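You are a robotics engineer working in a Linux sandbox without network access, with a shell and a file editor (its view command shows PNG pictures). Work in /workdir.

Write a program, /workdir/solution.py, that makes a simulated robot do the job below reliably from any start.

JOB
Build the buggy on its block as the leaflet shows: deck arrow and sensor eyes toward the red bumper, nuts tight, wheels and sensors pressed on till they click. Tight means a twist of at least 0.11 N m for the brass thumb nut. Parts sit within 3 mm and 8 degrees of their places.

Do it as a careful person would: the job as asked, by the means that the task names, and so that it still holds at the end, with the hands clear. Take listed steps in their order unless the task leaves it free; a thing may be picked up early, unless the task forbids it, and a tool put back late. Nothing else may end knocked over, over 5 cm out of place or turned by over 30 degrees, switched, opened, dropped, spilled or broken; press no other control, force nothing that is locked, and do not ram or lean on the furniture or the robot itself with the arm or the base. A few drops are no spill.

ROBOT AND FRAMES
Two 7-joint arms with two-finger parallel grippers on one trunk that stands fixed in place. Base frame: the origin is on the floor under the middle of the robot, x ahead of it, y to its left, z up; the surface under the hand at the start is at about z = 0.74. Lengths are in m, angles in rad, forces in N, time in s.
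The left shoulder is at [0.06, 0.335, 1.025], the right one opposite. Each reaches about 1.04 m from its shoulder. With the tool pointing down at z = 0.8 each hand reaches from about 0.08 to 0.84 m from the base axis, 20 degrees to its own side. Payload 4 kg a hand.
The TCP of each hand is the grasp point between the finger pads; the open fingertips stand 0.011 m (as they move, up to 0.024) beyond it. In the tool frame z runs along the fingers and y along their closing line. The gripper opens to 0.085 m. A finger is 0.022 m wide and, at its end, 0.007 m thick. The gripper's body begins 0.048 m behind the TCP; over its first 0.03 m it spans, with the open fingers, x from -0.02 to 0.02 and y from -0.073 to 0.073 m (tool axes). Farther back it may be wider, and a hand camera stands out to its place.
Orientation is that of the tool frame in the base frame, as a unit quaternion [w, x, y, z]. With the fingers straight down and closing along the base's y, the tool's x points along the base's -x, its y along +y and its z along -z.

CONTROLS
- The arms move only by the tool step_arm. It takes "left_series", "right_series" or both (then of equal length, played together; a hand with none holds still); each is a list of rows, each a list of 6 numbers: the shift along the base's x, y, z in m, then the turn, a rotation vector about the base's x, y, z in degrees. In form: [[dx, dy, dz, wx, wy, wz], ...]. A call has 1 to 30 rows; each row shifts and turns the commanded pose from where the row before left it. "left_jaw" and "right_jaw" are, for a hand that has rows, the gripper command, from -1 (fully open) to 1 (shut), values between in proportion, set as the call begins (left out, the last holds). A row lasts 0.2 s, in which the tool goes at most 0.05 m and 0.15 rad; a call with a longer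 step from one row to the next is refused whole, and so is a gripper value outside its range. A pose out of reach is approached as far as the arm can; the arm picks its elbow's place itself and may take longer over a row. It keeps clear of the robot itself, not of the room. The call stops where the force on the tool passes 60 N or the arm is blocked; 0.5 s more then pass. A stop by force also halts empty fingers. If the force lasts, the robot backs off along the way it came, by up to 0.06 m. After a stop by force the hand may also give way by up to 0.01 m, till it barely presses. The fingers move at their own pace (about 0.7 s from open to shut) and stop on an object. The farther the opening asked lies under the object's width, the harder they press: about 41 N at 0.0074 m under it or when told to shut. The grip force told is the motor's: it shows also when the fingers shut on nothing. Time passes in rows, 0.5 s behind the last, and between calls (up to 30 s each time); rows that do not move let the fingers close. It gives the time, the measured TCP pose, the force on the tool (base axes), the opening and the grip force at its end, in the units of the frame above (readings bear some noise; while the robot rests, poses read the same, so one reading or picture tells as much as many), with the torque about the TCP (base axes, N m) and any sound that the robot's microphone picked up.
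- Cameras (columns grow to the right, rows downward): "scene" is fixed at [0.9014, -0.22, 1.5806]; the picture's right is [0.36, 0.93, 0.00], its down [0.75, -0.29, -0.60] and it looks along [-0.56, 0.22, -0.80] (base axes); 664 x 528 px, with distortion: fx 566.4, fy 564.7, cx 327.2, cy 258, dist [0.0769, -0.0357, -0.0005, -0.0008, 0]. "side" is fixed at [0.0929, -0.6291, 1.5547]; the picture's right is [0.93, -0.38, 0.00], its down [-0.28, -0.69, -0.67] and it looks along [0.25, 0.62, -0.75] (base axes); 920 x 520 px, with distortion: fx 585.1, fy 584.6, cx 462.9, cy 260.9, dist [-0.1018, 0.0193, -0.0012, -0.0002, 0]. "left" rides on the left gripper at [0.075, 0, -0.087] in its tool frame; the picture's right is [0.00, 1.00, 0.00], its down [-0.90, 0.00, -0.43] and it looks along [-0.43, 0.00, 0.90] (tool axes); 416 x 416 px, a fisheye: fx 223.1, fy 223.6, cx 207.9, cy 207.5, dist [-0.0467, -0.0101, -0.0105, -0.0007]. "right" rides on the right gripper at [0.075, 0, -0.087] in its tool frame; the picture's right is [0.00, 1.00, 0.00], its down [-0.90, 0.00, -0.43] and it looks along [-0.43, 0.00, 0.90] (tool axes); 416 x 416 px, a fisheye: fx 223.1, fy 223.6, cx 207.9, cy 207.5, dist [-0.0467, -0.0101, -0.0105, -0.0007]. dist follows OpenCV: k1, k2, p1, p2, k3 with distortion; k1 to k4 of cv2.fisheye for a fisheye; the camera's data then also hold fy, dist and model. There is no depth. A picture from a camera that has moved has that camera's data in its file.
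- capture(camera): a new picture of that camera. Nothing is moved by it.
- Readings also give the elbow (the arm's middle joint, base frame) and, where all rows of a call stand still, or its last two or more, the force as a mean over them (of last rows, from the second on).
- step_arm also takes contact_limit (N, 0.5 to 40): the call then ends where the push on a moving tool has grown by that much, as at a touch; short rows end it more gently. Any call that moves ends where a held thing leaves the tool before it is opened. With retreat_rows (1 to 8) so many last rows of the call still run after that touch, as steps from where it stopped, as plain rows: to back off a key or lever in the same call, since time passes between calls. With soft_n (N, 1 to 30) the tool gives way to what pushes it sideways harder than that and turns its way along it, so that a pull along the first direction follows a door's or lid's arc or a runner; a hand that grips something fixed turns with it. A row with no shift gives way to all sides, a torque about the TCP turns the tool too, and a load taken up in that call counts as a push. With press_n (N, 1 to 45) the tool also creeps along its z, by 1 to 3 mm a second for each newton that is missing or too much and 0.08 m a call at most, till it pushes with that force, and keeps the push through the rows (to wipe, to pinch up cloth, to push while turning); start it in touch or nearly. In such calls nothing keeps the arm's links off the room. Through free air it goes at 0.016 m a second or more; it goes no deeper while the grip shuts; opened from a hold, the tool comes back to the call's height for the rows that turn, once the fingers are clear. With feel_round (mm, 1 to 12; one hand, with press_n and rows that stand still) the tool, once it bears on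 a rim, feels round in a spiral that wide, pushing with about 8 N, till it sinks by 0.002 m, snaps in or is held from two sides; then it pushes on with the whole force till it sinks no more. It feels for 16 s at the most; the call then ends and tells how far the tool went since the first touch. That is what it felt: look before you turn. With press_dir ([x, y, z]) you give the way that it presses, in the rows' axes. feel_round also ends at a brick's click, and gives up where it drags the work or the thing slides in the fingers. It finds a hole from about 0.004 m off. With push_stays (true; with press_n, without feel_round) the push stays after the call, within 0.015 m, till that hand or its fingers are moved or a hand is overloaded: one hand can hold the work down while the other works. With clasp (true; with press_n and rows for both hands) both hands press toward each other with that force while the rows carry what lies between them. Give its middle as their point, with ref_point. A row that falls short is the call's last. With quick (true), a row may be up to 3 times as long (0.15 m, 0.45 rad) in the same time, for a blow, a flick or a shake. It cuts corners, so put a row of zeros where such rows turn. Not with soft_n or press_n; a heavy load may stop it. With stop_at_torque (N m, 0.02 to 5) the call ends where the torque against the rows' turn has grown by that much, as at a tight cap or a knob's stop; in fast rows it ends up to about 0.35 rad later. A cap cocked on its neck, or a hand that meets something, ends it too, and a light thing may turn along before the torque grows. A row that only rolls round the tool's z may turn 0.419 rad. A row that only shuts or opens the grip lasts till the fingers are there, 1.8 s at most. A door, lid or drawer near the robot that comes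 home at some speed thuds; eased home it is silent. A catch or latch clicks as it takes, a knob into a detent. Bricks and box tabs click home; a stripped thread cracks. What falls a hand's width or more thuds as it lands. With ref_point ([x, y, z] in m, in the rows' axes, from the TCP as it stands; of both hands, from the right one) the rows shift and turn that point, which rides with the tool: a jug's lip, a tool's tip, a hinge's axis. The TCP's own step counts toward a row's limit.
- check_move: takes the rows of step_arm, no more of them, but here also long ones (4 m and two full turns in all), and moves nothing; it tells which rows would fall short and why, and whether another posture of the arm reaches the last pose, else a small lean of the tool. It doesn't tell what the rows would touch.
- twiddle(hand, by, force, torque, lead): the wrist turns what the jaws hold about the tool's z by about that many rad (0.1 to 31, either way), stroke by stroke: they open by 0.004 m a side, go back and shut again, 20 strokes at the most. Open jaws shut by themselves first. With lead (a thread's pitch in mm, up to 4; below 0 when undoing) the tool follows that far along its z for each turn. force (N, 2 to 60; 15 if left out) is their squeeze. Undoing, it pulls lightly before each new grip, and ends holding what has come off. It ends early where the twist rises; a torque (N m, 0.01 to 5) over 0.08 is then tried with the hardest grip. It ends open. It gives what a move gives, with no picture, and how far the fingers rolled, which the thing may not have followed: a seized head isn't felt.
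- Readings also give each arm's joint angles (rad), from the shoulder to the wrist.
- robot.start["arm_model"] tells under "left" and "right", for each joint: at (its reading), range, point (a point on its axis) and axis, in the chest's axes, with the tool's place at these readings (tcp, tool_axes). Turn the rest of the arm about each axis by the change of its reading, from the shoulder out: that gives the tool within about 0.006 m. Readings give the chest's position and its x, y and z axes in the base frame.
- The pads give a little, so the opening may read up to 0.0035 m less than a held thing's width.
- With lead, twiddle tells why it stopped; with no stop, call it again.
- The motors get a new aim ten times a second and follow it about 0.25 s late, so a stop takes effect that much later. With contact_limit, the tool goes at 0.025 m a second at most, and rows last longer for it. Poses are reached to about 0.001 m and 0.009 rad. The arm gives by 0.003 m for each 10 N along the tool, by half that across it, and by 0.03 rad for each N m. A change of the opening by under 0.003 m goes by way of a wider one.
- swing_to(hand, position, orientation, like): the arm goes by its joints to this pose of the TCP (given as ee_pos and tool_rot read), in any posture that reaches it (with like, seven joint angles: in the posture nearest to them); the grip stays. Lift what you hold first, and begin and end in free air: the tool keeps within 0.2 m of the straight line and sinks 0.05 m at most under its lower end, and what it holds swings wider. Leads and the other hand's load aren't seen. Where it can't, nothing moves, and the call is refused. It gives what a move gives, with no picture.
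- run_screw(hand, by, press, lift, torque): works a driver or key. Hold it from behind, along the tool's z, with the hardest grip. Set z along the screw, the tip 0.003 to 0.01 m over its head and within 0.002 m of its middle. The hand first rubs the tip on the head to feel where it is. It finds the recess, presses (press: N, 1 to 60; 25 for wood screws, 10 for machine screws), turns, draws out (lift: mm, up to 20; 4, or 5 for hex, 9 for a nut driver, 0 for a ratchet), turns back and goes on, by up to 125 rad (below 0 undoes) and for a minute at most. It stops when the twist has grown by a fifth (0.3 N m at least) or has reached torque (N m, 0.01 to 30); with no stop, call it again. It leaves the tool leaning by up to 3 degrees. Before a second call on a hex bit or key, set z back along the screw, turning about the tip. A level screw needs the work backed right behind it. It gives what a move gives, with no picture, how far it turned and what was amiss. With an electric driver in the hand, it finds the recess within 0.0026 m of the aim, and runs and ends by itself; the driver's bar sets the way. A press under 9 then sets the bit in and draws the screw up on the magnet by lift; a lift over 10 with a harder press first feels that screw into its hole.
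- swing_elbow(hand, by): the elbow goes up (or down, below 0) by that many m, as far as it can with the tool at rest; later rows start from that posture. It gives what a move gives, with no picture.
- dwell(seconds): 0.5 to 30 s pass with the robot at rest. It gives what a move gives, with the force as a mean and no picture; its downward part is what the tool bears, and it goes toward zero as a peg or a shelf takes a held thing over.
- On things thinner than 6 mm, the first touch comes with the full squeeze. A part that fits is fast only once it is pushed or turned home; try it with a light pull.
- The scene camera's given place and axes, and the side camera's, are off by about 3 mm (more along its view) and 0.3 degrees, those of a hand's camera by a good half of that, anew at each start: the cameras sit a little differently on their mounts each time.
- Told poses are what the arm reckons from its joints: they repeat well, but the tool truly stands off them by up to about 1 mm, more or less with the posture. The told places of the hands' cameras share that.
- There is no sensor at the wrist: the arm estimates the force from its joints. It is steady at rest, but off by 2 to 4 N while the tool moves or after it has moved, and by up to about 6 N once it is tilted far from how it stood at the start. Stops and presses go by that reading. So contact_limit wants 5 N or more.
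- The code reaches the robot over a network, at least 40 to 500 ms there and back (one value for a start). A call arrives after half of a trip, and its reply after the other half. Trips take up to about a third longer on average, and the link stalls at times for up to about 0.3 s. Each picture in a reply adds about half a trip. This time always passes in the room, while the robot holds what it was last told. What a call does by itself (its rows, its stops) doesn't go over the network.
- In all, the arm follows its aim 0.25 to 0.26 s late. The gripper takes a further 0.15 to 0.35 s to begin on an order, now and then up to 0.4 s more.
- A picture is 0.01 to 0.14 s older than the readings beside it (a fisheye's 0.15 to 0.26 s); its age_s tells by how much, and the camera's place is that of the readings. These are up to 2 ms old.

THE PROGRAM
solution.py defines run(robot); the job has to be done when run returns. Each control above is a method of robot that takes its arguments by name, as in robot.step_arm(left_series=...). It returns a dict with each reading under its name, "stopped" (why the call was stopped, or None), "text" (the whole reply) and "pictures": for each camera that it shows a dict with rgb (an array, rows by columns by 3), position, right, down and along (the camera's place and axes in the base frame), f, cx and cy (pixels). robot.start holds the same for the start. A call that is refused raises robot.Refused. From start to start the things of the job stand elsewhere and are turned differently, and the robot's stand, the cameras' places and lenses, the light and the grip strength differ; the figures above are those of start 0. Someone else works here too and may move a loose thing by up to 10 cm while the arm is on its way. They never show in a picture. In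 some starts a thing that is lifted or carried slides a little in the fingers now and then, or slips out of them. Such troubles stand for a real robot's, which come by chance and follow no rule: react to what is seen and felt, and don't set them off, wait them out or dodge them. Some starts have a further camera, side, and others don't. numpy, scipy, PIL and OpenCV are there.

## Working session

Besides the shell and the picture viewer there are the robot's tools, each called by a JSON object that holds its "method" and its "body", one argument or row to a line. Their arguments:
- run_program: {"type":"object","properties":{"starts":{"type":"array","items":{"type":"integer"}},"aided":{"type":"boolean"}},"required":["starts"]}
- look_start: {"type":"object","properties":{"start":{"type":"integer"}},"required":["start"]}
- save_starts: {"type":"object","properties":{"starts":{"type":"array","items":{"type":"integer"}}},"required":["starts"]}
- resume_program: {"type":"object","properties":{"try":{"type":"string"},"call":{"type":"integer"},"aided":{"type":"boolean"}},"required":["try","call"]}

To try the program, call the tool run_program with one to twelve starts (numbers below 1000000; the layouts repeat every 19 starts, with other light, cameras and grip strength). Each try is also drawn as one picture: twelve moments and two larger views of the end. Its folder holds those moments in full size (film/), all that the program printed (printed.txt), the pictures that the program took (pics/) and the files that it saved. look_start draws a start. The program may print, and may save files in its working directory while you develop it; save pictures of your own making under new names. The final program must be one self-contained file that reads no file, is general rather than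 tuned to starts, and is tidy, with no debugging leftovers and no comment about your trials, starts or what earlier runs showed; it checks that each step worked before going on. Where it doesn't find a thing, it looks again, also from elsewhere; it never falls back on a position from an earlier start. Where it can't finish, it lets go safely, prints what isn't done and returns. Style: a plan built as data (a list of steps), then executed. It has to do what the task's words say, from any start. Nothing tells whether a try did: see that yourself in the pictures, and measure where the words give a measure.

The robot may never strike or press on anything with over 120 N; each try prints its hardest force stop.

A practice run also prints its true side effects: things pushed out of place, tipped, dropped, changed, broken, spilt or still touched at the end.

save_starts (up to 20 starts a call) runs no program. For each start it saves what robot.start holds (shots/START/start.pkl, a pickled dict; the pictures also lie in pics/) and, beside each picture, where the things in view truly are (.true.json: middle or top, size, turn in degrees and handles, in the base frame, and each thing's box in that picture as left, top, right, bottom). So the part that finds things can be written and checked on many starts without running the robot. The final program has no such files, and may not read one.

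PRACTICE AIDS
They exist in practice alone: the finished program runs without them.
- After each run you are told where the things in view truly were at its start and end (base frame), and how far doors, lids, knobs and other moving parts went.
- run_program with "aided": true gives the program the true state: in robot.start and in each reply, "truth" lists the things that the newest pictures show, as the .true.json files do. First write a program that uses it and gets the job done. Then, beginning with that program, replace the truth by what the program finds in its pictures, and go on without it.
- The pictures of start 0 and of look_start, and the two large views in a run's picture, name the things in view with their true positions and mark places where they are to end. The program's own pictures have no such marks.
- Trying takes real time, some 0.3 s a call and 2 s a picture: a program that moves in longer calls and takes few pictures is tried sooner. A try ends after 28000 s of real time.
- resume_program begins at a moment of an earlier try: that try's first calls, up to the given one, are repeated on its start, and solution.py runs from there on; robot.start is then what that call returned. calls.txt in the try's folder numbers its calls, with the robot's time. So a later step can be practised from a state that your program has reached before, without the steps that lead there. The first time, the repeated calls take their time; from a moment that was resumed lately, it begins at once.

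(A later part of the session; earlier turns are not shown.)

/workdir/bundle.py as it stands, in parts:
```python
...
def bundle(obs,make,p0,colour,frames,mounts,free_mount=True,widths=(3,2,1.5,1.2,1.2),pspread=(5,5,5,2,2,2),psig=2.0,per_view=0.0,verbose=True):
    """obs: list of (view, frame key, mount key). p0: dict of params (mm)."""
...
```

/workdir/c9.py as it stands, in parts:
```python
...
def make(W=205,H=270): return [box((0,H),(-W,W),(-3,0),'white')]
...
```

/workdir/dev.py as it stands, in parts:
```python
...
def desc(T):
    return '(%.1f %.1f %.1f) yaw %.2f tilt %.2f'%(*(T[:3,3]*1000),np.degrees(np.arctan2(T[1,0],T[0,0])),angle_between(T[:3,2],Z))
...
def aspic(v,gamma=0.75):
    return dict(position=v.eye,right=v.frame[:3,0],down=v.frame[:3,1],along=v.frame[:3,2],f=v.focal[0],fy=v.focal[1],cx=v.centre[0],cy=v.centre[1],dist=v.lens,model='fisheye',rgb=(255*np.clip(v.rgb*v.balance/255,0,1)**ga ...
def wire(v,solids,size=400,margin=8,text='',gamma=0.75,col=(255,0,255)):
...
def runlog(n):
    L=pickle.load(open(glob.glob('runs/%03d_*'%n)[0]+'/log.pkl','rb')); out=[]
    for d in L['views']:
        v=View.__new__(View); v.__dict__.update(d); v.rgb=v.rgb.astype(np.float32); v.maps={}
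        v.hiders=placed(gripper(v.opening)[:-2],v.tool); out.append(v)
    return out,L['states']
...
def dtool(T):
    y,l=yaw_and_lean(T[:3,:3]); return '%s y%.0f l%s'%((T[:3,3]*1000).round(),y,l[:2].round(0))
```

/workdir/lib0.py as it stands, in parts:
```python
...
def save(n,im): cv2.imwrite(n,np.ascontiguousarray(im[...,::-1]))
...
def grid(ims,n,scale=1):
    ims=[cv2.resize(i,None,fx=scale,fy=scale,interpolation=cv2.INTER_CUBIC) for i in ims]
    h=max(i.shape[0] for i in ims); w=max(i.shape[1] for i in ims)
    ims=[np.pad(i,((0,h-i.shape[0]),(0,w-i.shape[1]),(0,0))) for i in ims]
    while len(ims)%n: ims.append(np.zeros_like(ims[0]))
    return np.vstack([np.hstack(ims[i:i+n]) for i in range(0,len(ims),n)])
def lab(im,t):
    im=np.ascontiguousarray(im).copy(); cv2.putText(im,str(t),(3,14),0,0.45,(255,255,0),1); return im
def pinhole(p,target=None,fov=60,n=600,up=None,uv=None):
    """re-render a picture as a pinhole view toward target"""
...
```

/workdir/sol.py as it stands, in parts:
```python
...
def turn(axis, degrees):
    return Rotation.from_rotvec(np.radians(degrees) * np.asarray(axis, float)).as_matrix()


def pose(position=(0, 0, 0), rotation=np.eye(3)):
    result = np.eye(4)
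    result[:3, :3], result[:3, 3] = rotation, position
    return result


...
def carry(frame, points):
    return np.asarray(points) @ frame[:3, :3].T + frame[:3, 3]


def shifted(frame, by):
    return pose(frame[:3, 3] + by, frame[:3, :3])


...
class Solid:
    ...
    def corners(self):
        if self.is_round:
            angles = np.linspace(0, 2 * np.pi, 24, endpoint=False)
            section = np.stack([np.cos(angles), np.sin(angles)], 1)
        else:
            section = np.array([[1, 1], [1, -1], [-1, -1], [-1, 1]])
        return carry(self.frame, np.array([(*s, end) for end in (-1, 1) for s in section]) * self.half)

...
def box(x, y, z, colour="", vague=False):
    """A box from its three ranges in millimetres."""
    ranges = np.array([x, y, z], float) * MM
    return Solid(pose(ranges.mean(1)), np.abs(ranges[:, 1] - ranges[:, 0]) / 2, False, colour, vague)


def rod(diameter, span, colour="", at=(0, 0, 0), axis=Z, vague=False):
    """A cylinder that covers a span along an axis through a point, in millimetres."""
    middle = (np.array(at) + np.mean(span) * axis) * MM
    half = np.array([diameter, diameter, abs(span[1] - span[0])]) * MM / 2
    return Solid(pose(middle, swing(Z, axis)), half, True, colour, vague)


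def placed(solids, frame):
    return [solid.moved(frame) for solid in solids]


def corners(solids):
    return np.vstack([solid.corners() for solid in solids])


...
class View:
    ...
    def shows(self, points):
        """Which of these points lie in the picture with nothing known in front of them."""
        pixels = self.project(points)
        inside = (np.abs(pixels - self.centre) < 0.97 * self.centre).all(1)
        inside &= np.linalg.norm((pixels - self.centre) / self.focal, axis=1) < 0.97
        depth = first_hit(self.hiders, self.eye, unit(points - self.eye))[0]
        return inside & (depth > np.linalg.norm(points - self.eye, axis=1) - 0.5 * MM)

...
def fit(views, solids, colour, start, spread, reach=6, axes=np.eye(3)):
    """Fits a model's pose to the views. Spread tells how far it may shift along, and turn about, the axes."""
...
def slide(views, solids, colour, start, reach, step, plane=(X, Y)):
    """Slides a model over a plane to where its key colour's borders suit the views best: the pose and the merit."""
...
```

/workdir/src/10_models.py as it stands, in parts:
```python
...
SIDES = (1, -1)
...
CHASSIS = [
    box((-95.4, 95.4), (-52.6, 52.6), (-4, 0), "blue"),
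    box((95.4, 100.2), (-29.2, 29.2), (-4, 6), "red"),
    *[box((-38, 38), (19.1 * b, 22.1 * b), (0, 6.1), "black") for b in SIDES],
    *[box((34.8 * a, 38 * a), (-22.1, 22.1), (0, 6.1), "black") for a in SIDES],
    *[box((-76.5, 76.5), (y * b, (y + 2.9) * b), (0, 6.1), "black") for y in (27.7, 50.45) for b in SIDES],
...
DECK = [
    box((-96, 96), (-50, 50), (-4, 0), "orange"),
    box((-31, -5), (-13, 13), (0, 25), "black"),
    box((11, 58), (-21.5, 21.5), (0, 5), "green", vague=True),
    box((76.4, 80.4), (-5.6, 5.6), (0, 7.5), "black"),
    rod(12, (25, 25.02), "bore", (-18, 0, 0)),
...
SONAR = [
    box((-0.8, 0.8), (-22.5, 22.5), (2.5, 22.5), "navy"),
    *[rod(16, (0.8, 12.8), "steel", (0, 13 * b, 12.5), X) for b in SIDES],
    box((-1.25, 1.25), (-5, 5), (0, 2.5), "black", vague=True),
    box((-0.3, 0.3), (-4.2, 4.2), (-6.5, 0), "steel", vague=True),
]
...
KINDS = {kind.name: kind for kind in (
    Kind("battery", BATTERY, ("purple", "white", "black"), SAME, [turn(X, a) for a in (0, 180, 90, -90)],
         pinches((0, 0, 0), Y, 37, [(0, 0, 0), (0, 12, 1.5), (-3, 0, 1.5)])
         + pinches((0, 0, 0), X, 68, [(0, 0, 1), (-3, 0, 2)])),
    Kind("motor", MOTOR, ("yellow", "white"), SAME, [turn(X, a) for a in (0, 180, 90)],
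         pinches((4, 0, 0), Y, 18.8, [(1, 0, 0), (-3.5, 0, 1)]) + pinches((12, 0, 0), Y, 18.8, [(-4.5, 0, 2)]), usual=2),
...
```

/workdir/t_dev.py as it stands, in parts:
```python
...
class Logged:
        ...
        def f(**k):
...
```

```bash
cd /workdir && cat > e8.py <<'E'
from dev import *
vs,S=runlog(8); cl=[v for v in vs if v.tag[0]=='look_from']
pts=((.585,-.285,.75),(.2214,-.0445,.765),(.512,.216,.778),(.597,-.124,.745),(0.39,-0.28,0.77)); fov=(32,30,42,14,18)
ims=[]
for i,v in enumerate(cl):
    ims.append(lab(lib0.pinhole(aspic(v),target=pts[i//5],fov=fov[i//5],n=330),'%d %s'%(v.n,dtool(v.tool)[-16:])))
save('v/a.png',grid(ims,5))
E
python e8.py
```

```text
(no output)
```

View /workdir/v/a.png

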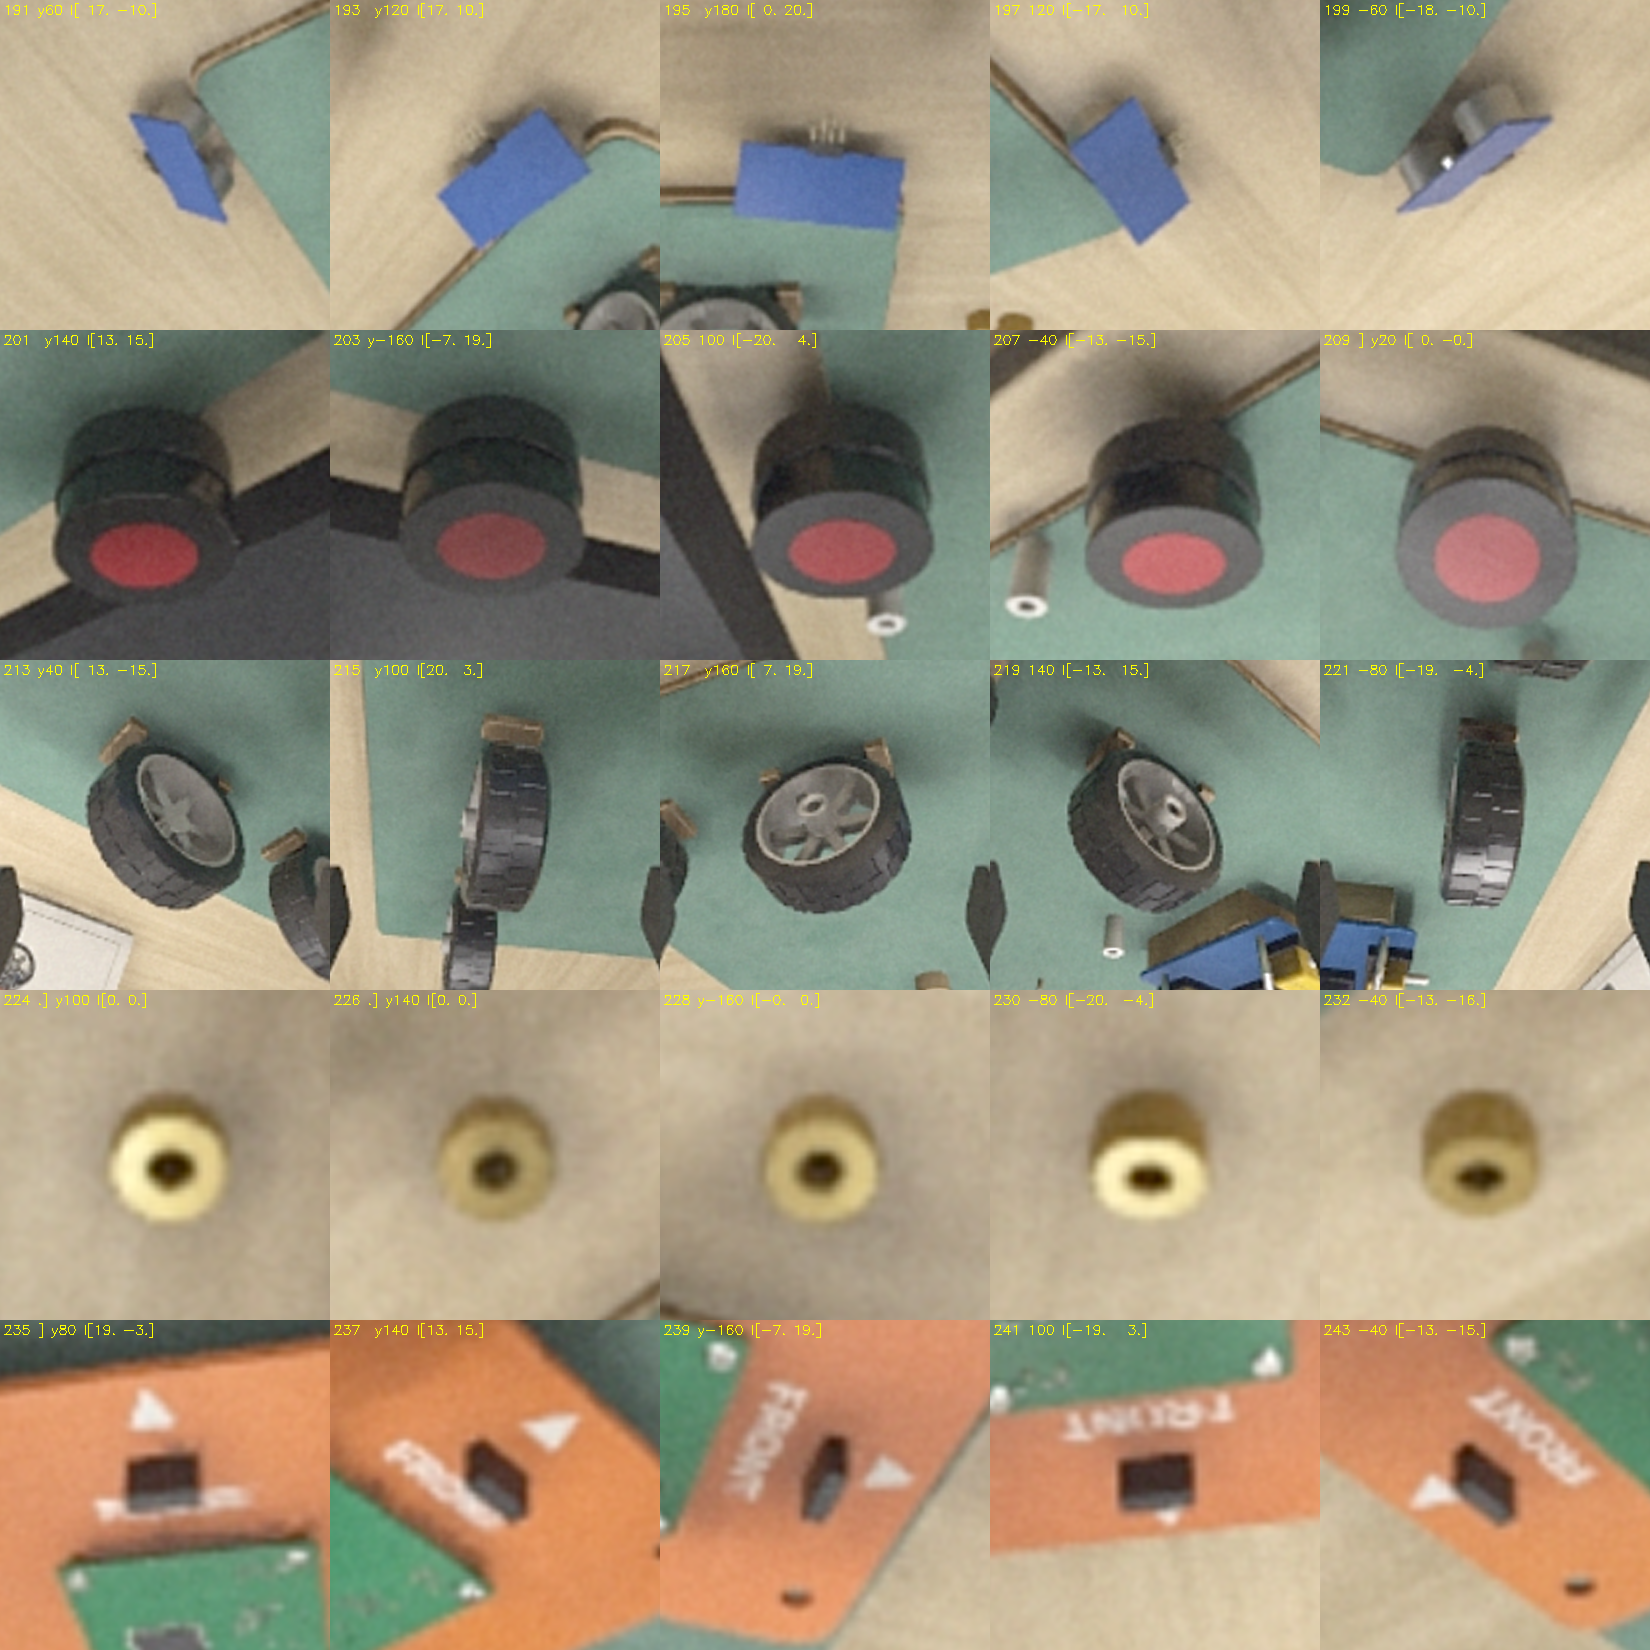

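```bash
cd /workdir && cat >> dev.py <<'E'
def fixviews(vs,S):
    "older logs: take out the told offset"
    for hand in('right','left'):
        W=[v for v in vs if v.hand==hand]
        if W:
            o=np.mean([v.told[:3,3]-carry(v.tool,[.075,0,-.0875]) for v in W],0); d=S['hands'][hand=='left']
            for v in W: v.told=shifted(v.told,-o); v.frame=v.told@d['mount']; v.balance=d['balance']
    return {h:S['hands'][i]['mount'] for i,h in enumerate(('right','left'))}
E
cat > e9.py <<'E'
from bundle import *
vs,S=runlog(8); M=fixviews(vs,S['end']); cl=[v for v in vs if v.tag[0]=='look_from']; ims=[]
def B(views,make,p0,col,T,**k):
    obs=[(v,0,v.hand) for v in views]
    P,F,_,_=bundle(obs,make,p0,col,{0:T},M,free_mount=False,per_view=0.3,**k); print(desc(F[0]))
    ims.extend(wire(v,placed(make(**P),F[0]),330,8) for v in views[:5]); return P,F[0]
best=[]
for yaw in (150,165,180,195):
  for t in (40,55,70,90):
    R=turn(Z,yaw)@turn(Y,t); T=pose(np.array([.586,-.285,.753])-R@KINDS['sonar'].middle,R)
    T=slide(cl[:5],SONAR,'navy',T,14,2)[0]; f=fit(cl[:5],SONAR,'navy',T,(5,5,5,15,15,15),8); best.append((f.support,f.frame))
T=max(best,key=lambda b:b[0]); print(T[0],desc(T[1]))
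def son(W=22.5,z0=2.5,z1=22.5,d=16,h=12.8,cy=13,cz=12.5):
    return [box((-0.8,0.8),(-W,W),(2.5,z1),"navy"),*[rod(d,(0.8,h),"steel",(0,cy*b,cz),X) for b in SIDES],*SONAR[3:]]
P,F=B(cl[:5],son,dict(W=22.5,z1=22.5,d=16,h=12.8,cy=13,cz=12.5),'navy',T[1],pspread=(3,3,3,5,5,5)); print('lowest',[carry(F,s.corners())[:,2].min().round(4) for s in son(**P)])
def sca(d0=44,h0=14,d1=40,d2=42,h1=28,h2=30,dr=24):
    return [rod(d0,(0,h0),"black"),rod(d1,(h0,h1),"black"),rod(d2,(h1,h2),"black"),rod(dr,(h2,h2+.05),"red"),rod(11.5,(-9,0),"black")]
B(cl[5:10],sca,dict(d0=44,h0=14,d1=40,d2=42,h1=28,h2=30,dr=24),('black',),pose((.2214,-.0445,.749)),pspread=(3,3,2,.5,.5,.1),widths=(4,3,2,1.5,1.2,1.2))
def whe(D=59,w=11,r=45,hd=11,hh=14,bd=5.5):
    return [rod(D,(-w,w),"black"),rod(r,(-w-.02,w+.02),"steel"),rod(hd,(w,hh),"white"),rod(bd,(hh,hh+.02),'bore')]
B(cl[10:15],whe,dict(D=59,w=11,r=45,hd=11,hh=14,bd=5.5),('black',),pose((.510,.216,.778),turn(Y,90)),pspread=(3,3,2,2,2,2))
def nut(D=16,h=5,b=5.5): return [rod(D,(-h,h),"brass"),rod(b,(-h-.02,h+.02),"bore")]
B(cl[15:20],nut,dict(D=16,h=5,b=5.5),('brass',),pose((.597,-.124,.745)),pspread=(3,3,2,.1,.1,.1))
def deck(hx=78.5,hl=2,hw=5.6,hh=7.5,hy=0):
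    return DECK[:3]+[box((hx-hl,hx+hl),(hy-hw,hy+hw),(0,hh),'black')]+DECK[4:]
B(cl[20:25],deck,dict(hx=78.5,hl=2,hw=5.6,hh=7.5,hy=0),('orange',),pose((.39,-.202,.766),turn(Z,-90)),pspread=(2,2,1,.2,.2,1)); del ims[-5:]
v7,S7=runlog(7); M=fixviews(v7,S7['end'])
def cha(sx=86,sy=36,d=4,h=33): return CHASSIS[:-4]+[rod(d,(0,h),'steel',(sx*a,sy*b,0)) for a in SIDES for b in SIDES]
V_=[v for v in v7 if v.tag[1]=='calibrate']
P,F=B(V_,cha,dict(sx=86,sy=36,d=4,h=33),('blue',),pose((.435,.03,.7755),turn(Z,-90)),pspread=(2,2,1,.2,.2,1)); del ims[-5:]
for v in V_:
    for s in placed(cha(**P)[-4:],F):
        if v.shows(s.frame[None,:3,3])[0] and np.linalg.norm(v.eye-s.frame[:3,3])<0.17 and len(ims)<25: ims.append(wire(v,[s],330,8))
save('v/a.png',grid(ims,5))
E
python e9.py | grep -v med
```

```text
0.44227728286314333 (590.1 -284.5 746.4) yaw 170.53 tilt 53.35
W=22.22,z1=22.81,d=16.19,h=11.52,cy=12.94,cz=13.14 | sd [0.08 0.1  0.28 0.19 0.15 0.25]
(590.3 -284.4 746.2) yaw 170.40 tilt 53.53
lowest [np.float64(0.7471), np.float64(0.74), np.float64(0.74), np.float64(0.7452), np.float64(0.7421)]
d0=44.10,h0=12.84,d1=42.08,d2=42.29,h1=26.96,h2=27.80,dr=24.56 | sd [0.16 0.3  0.18 0.15 1.28 0.23 0.12]
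(224.7 -41.9 756.6) yaw -0.00 tilt 0.67
D=59.37,w=9.50,r=42.33,hd=11.28,hh=12.62,bd=5.21 | sd [0.13 0.05 0.16 0.25 0.12 0.21]
(510.1 216.8 777.9) yaw 179.86 tilt 91.19
D=14.93,h=4.69,b=5.81 | sd [0.14 0.13 0.17]
(596.5 -123.2 745.1) yaw -0.00 tilt 0.00
hx=78.29,hl=1.76,hw=5.55,hh=7.82,hy=-0.09 | sd [0.08 0.07 0.08 0.11 0.09]
(390.1 -201.2 765.5) yaw -89.97 tilt 0.10
sx=86.17,sy=35.95,d=4.22,h=31.53 | sd [0.05 0.03 0.05 0.14]
(435.1 30.4 775.7) yaw -89.99 tilt 0.11
```

View /workdir/v/a.png

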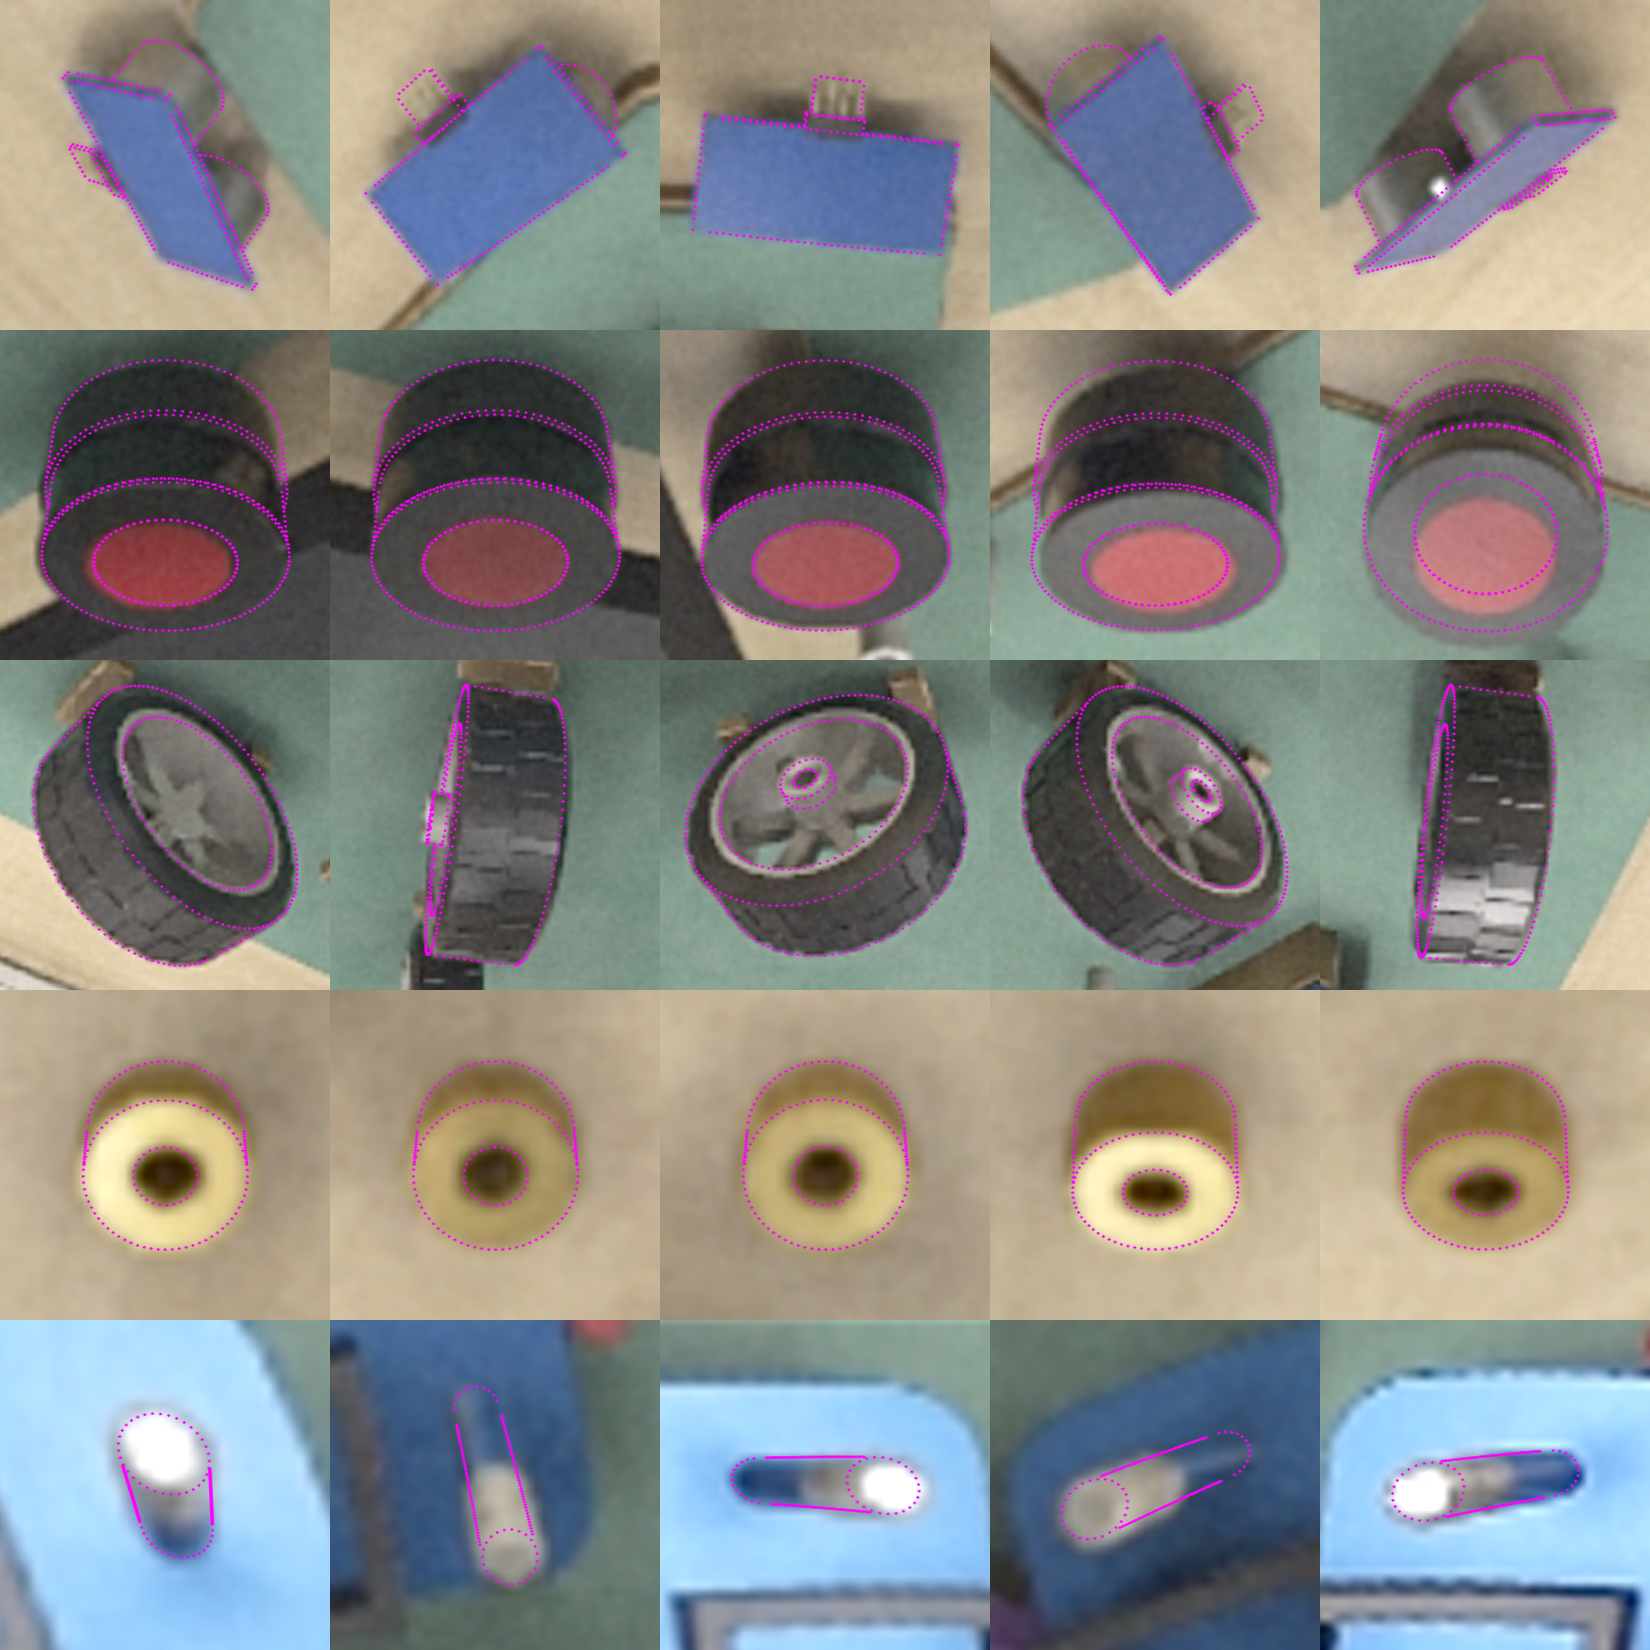

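```bash
cd /workdir && ls && wc -l src/*.py && cat build.sh
```

```text
b1.pkl
b1.py
b2.py
bench2.pkl
bench4.pkl
bench5.pkl
build.sh
bundle.py
c1.py
c2.py
c3.py
c4.py
c5.py
c6.py
c7.py
c8.py
c9.py
cal.pkl
d1.py
d2.py
d3.py
dev.py
e1.py
e2.py
e3.py
e4.py
e5.py
e6.py
e7.py
e8.py
e9.py
ex2.py
ex_base.py
lib0.py
mat5.pkl
pics
resume.py
runs
shots
sol.py
solution.py
src
start0
t_dev.py
t_main.py
t_state.py
t_survey.py
v
  220 src/00_geometry.py
  181 src/10_models.py
  245 src/20_vision.py
  175 src/30_hand.py
  200 src/40_bench.py
   26 src/45_steps.py
  124 src/50_planning.py
  198 src/60_builder.py
 1369 total
#!/bin/bash
# build.sh [extra dev files...]
cd /workdir; cat src/*.py > sol.py; cat sol.py "$@" > solution.py
```

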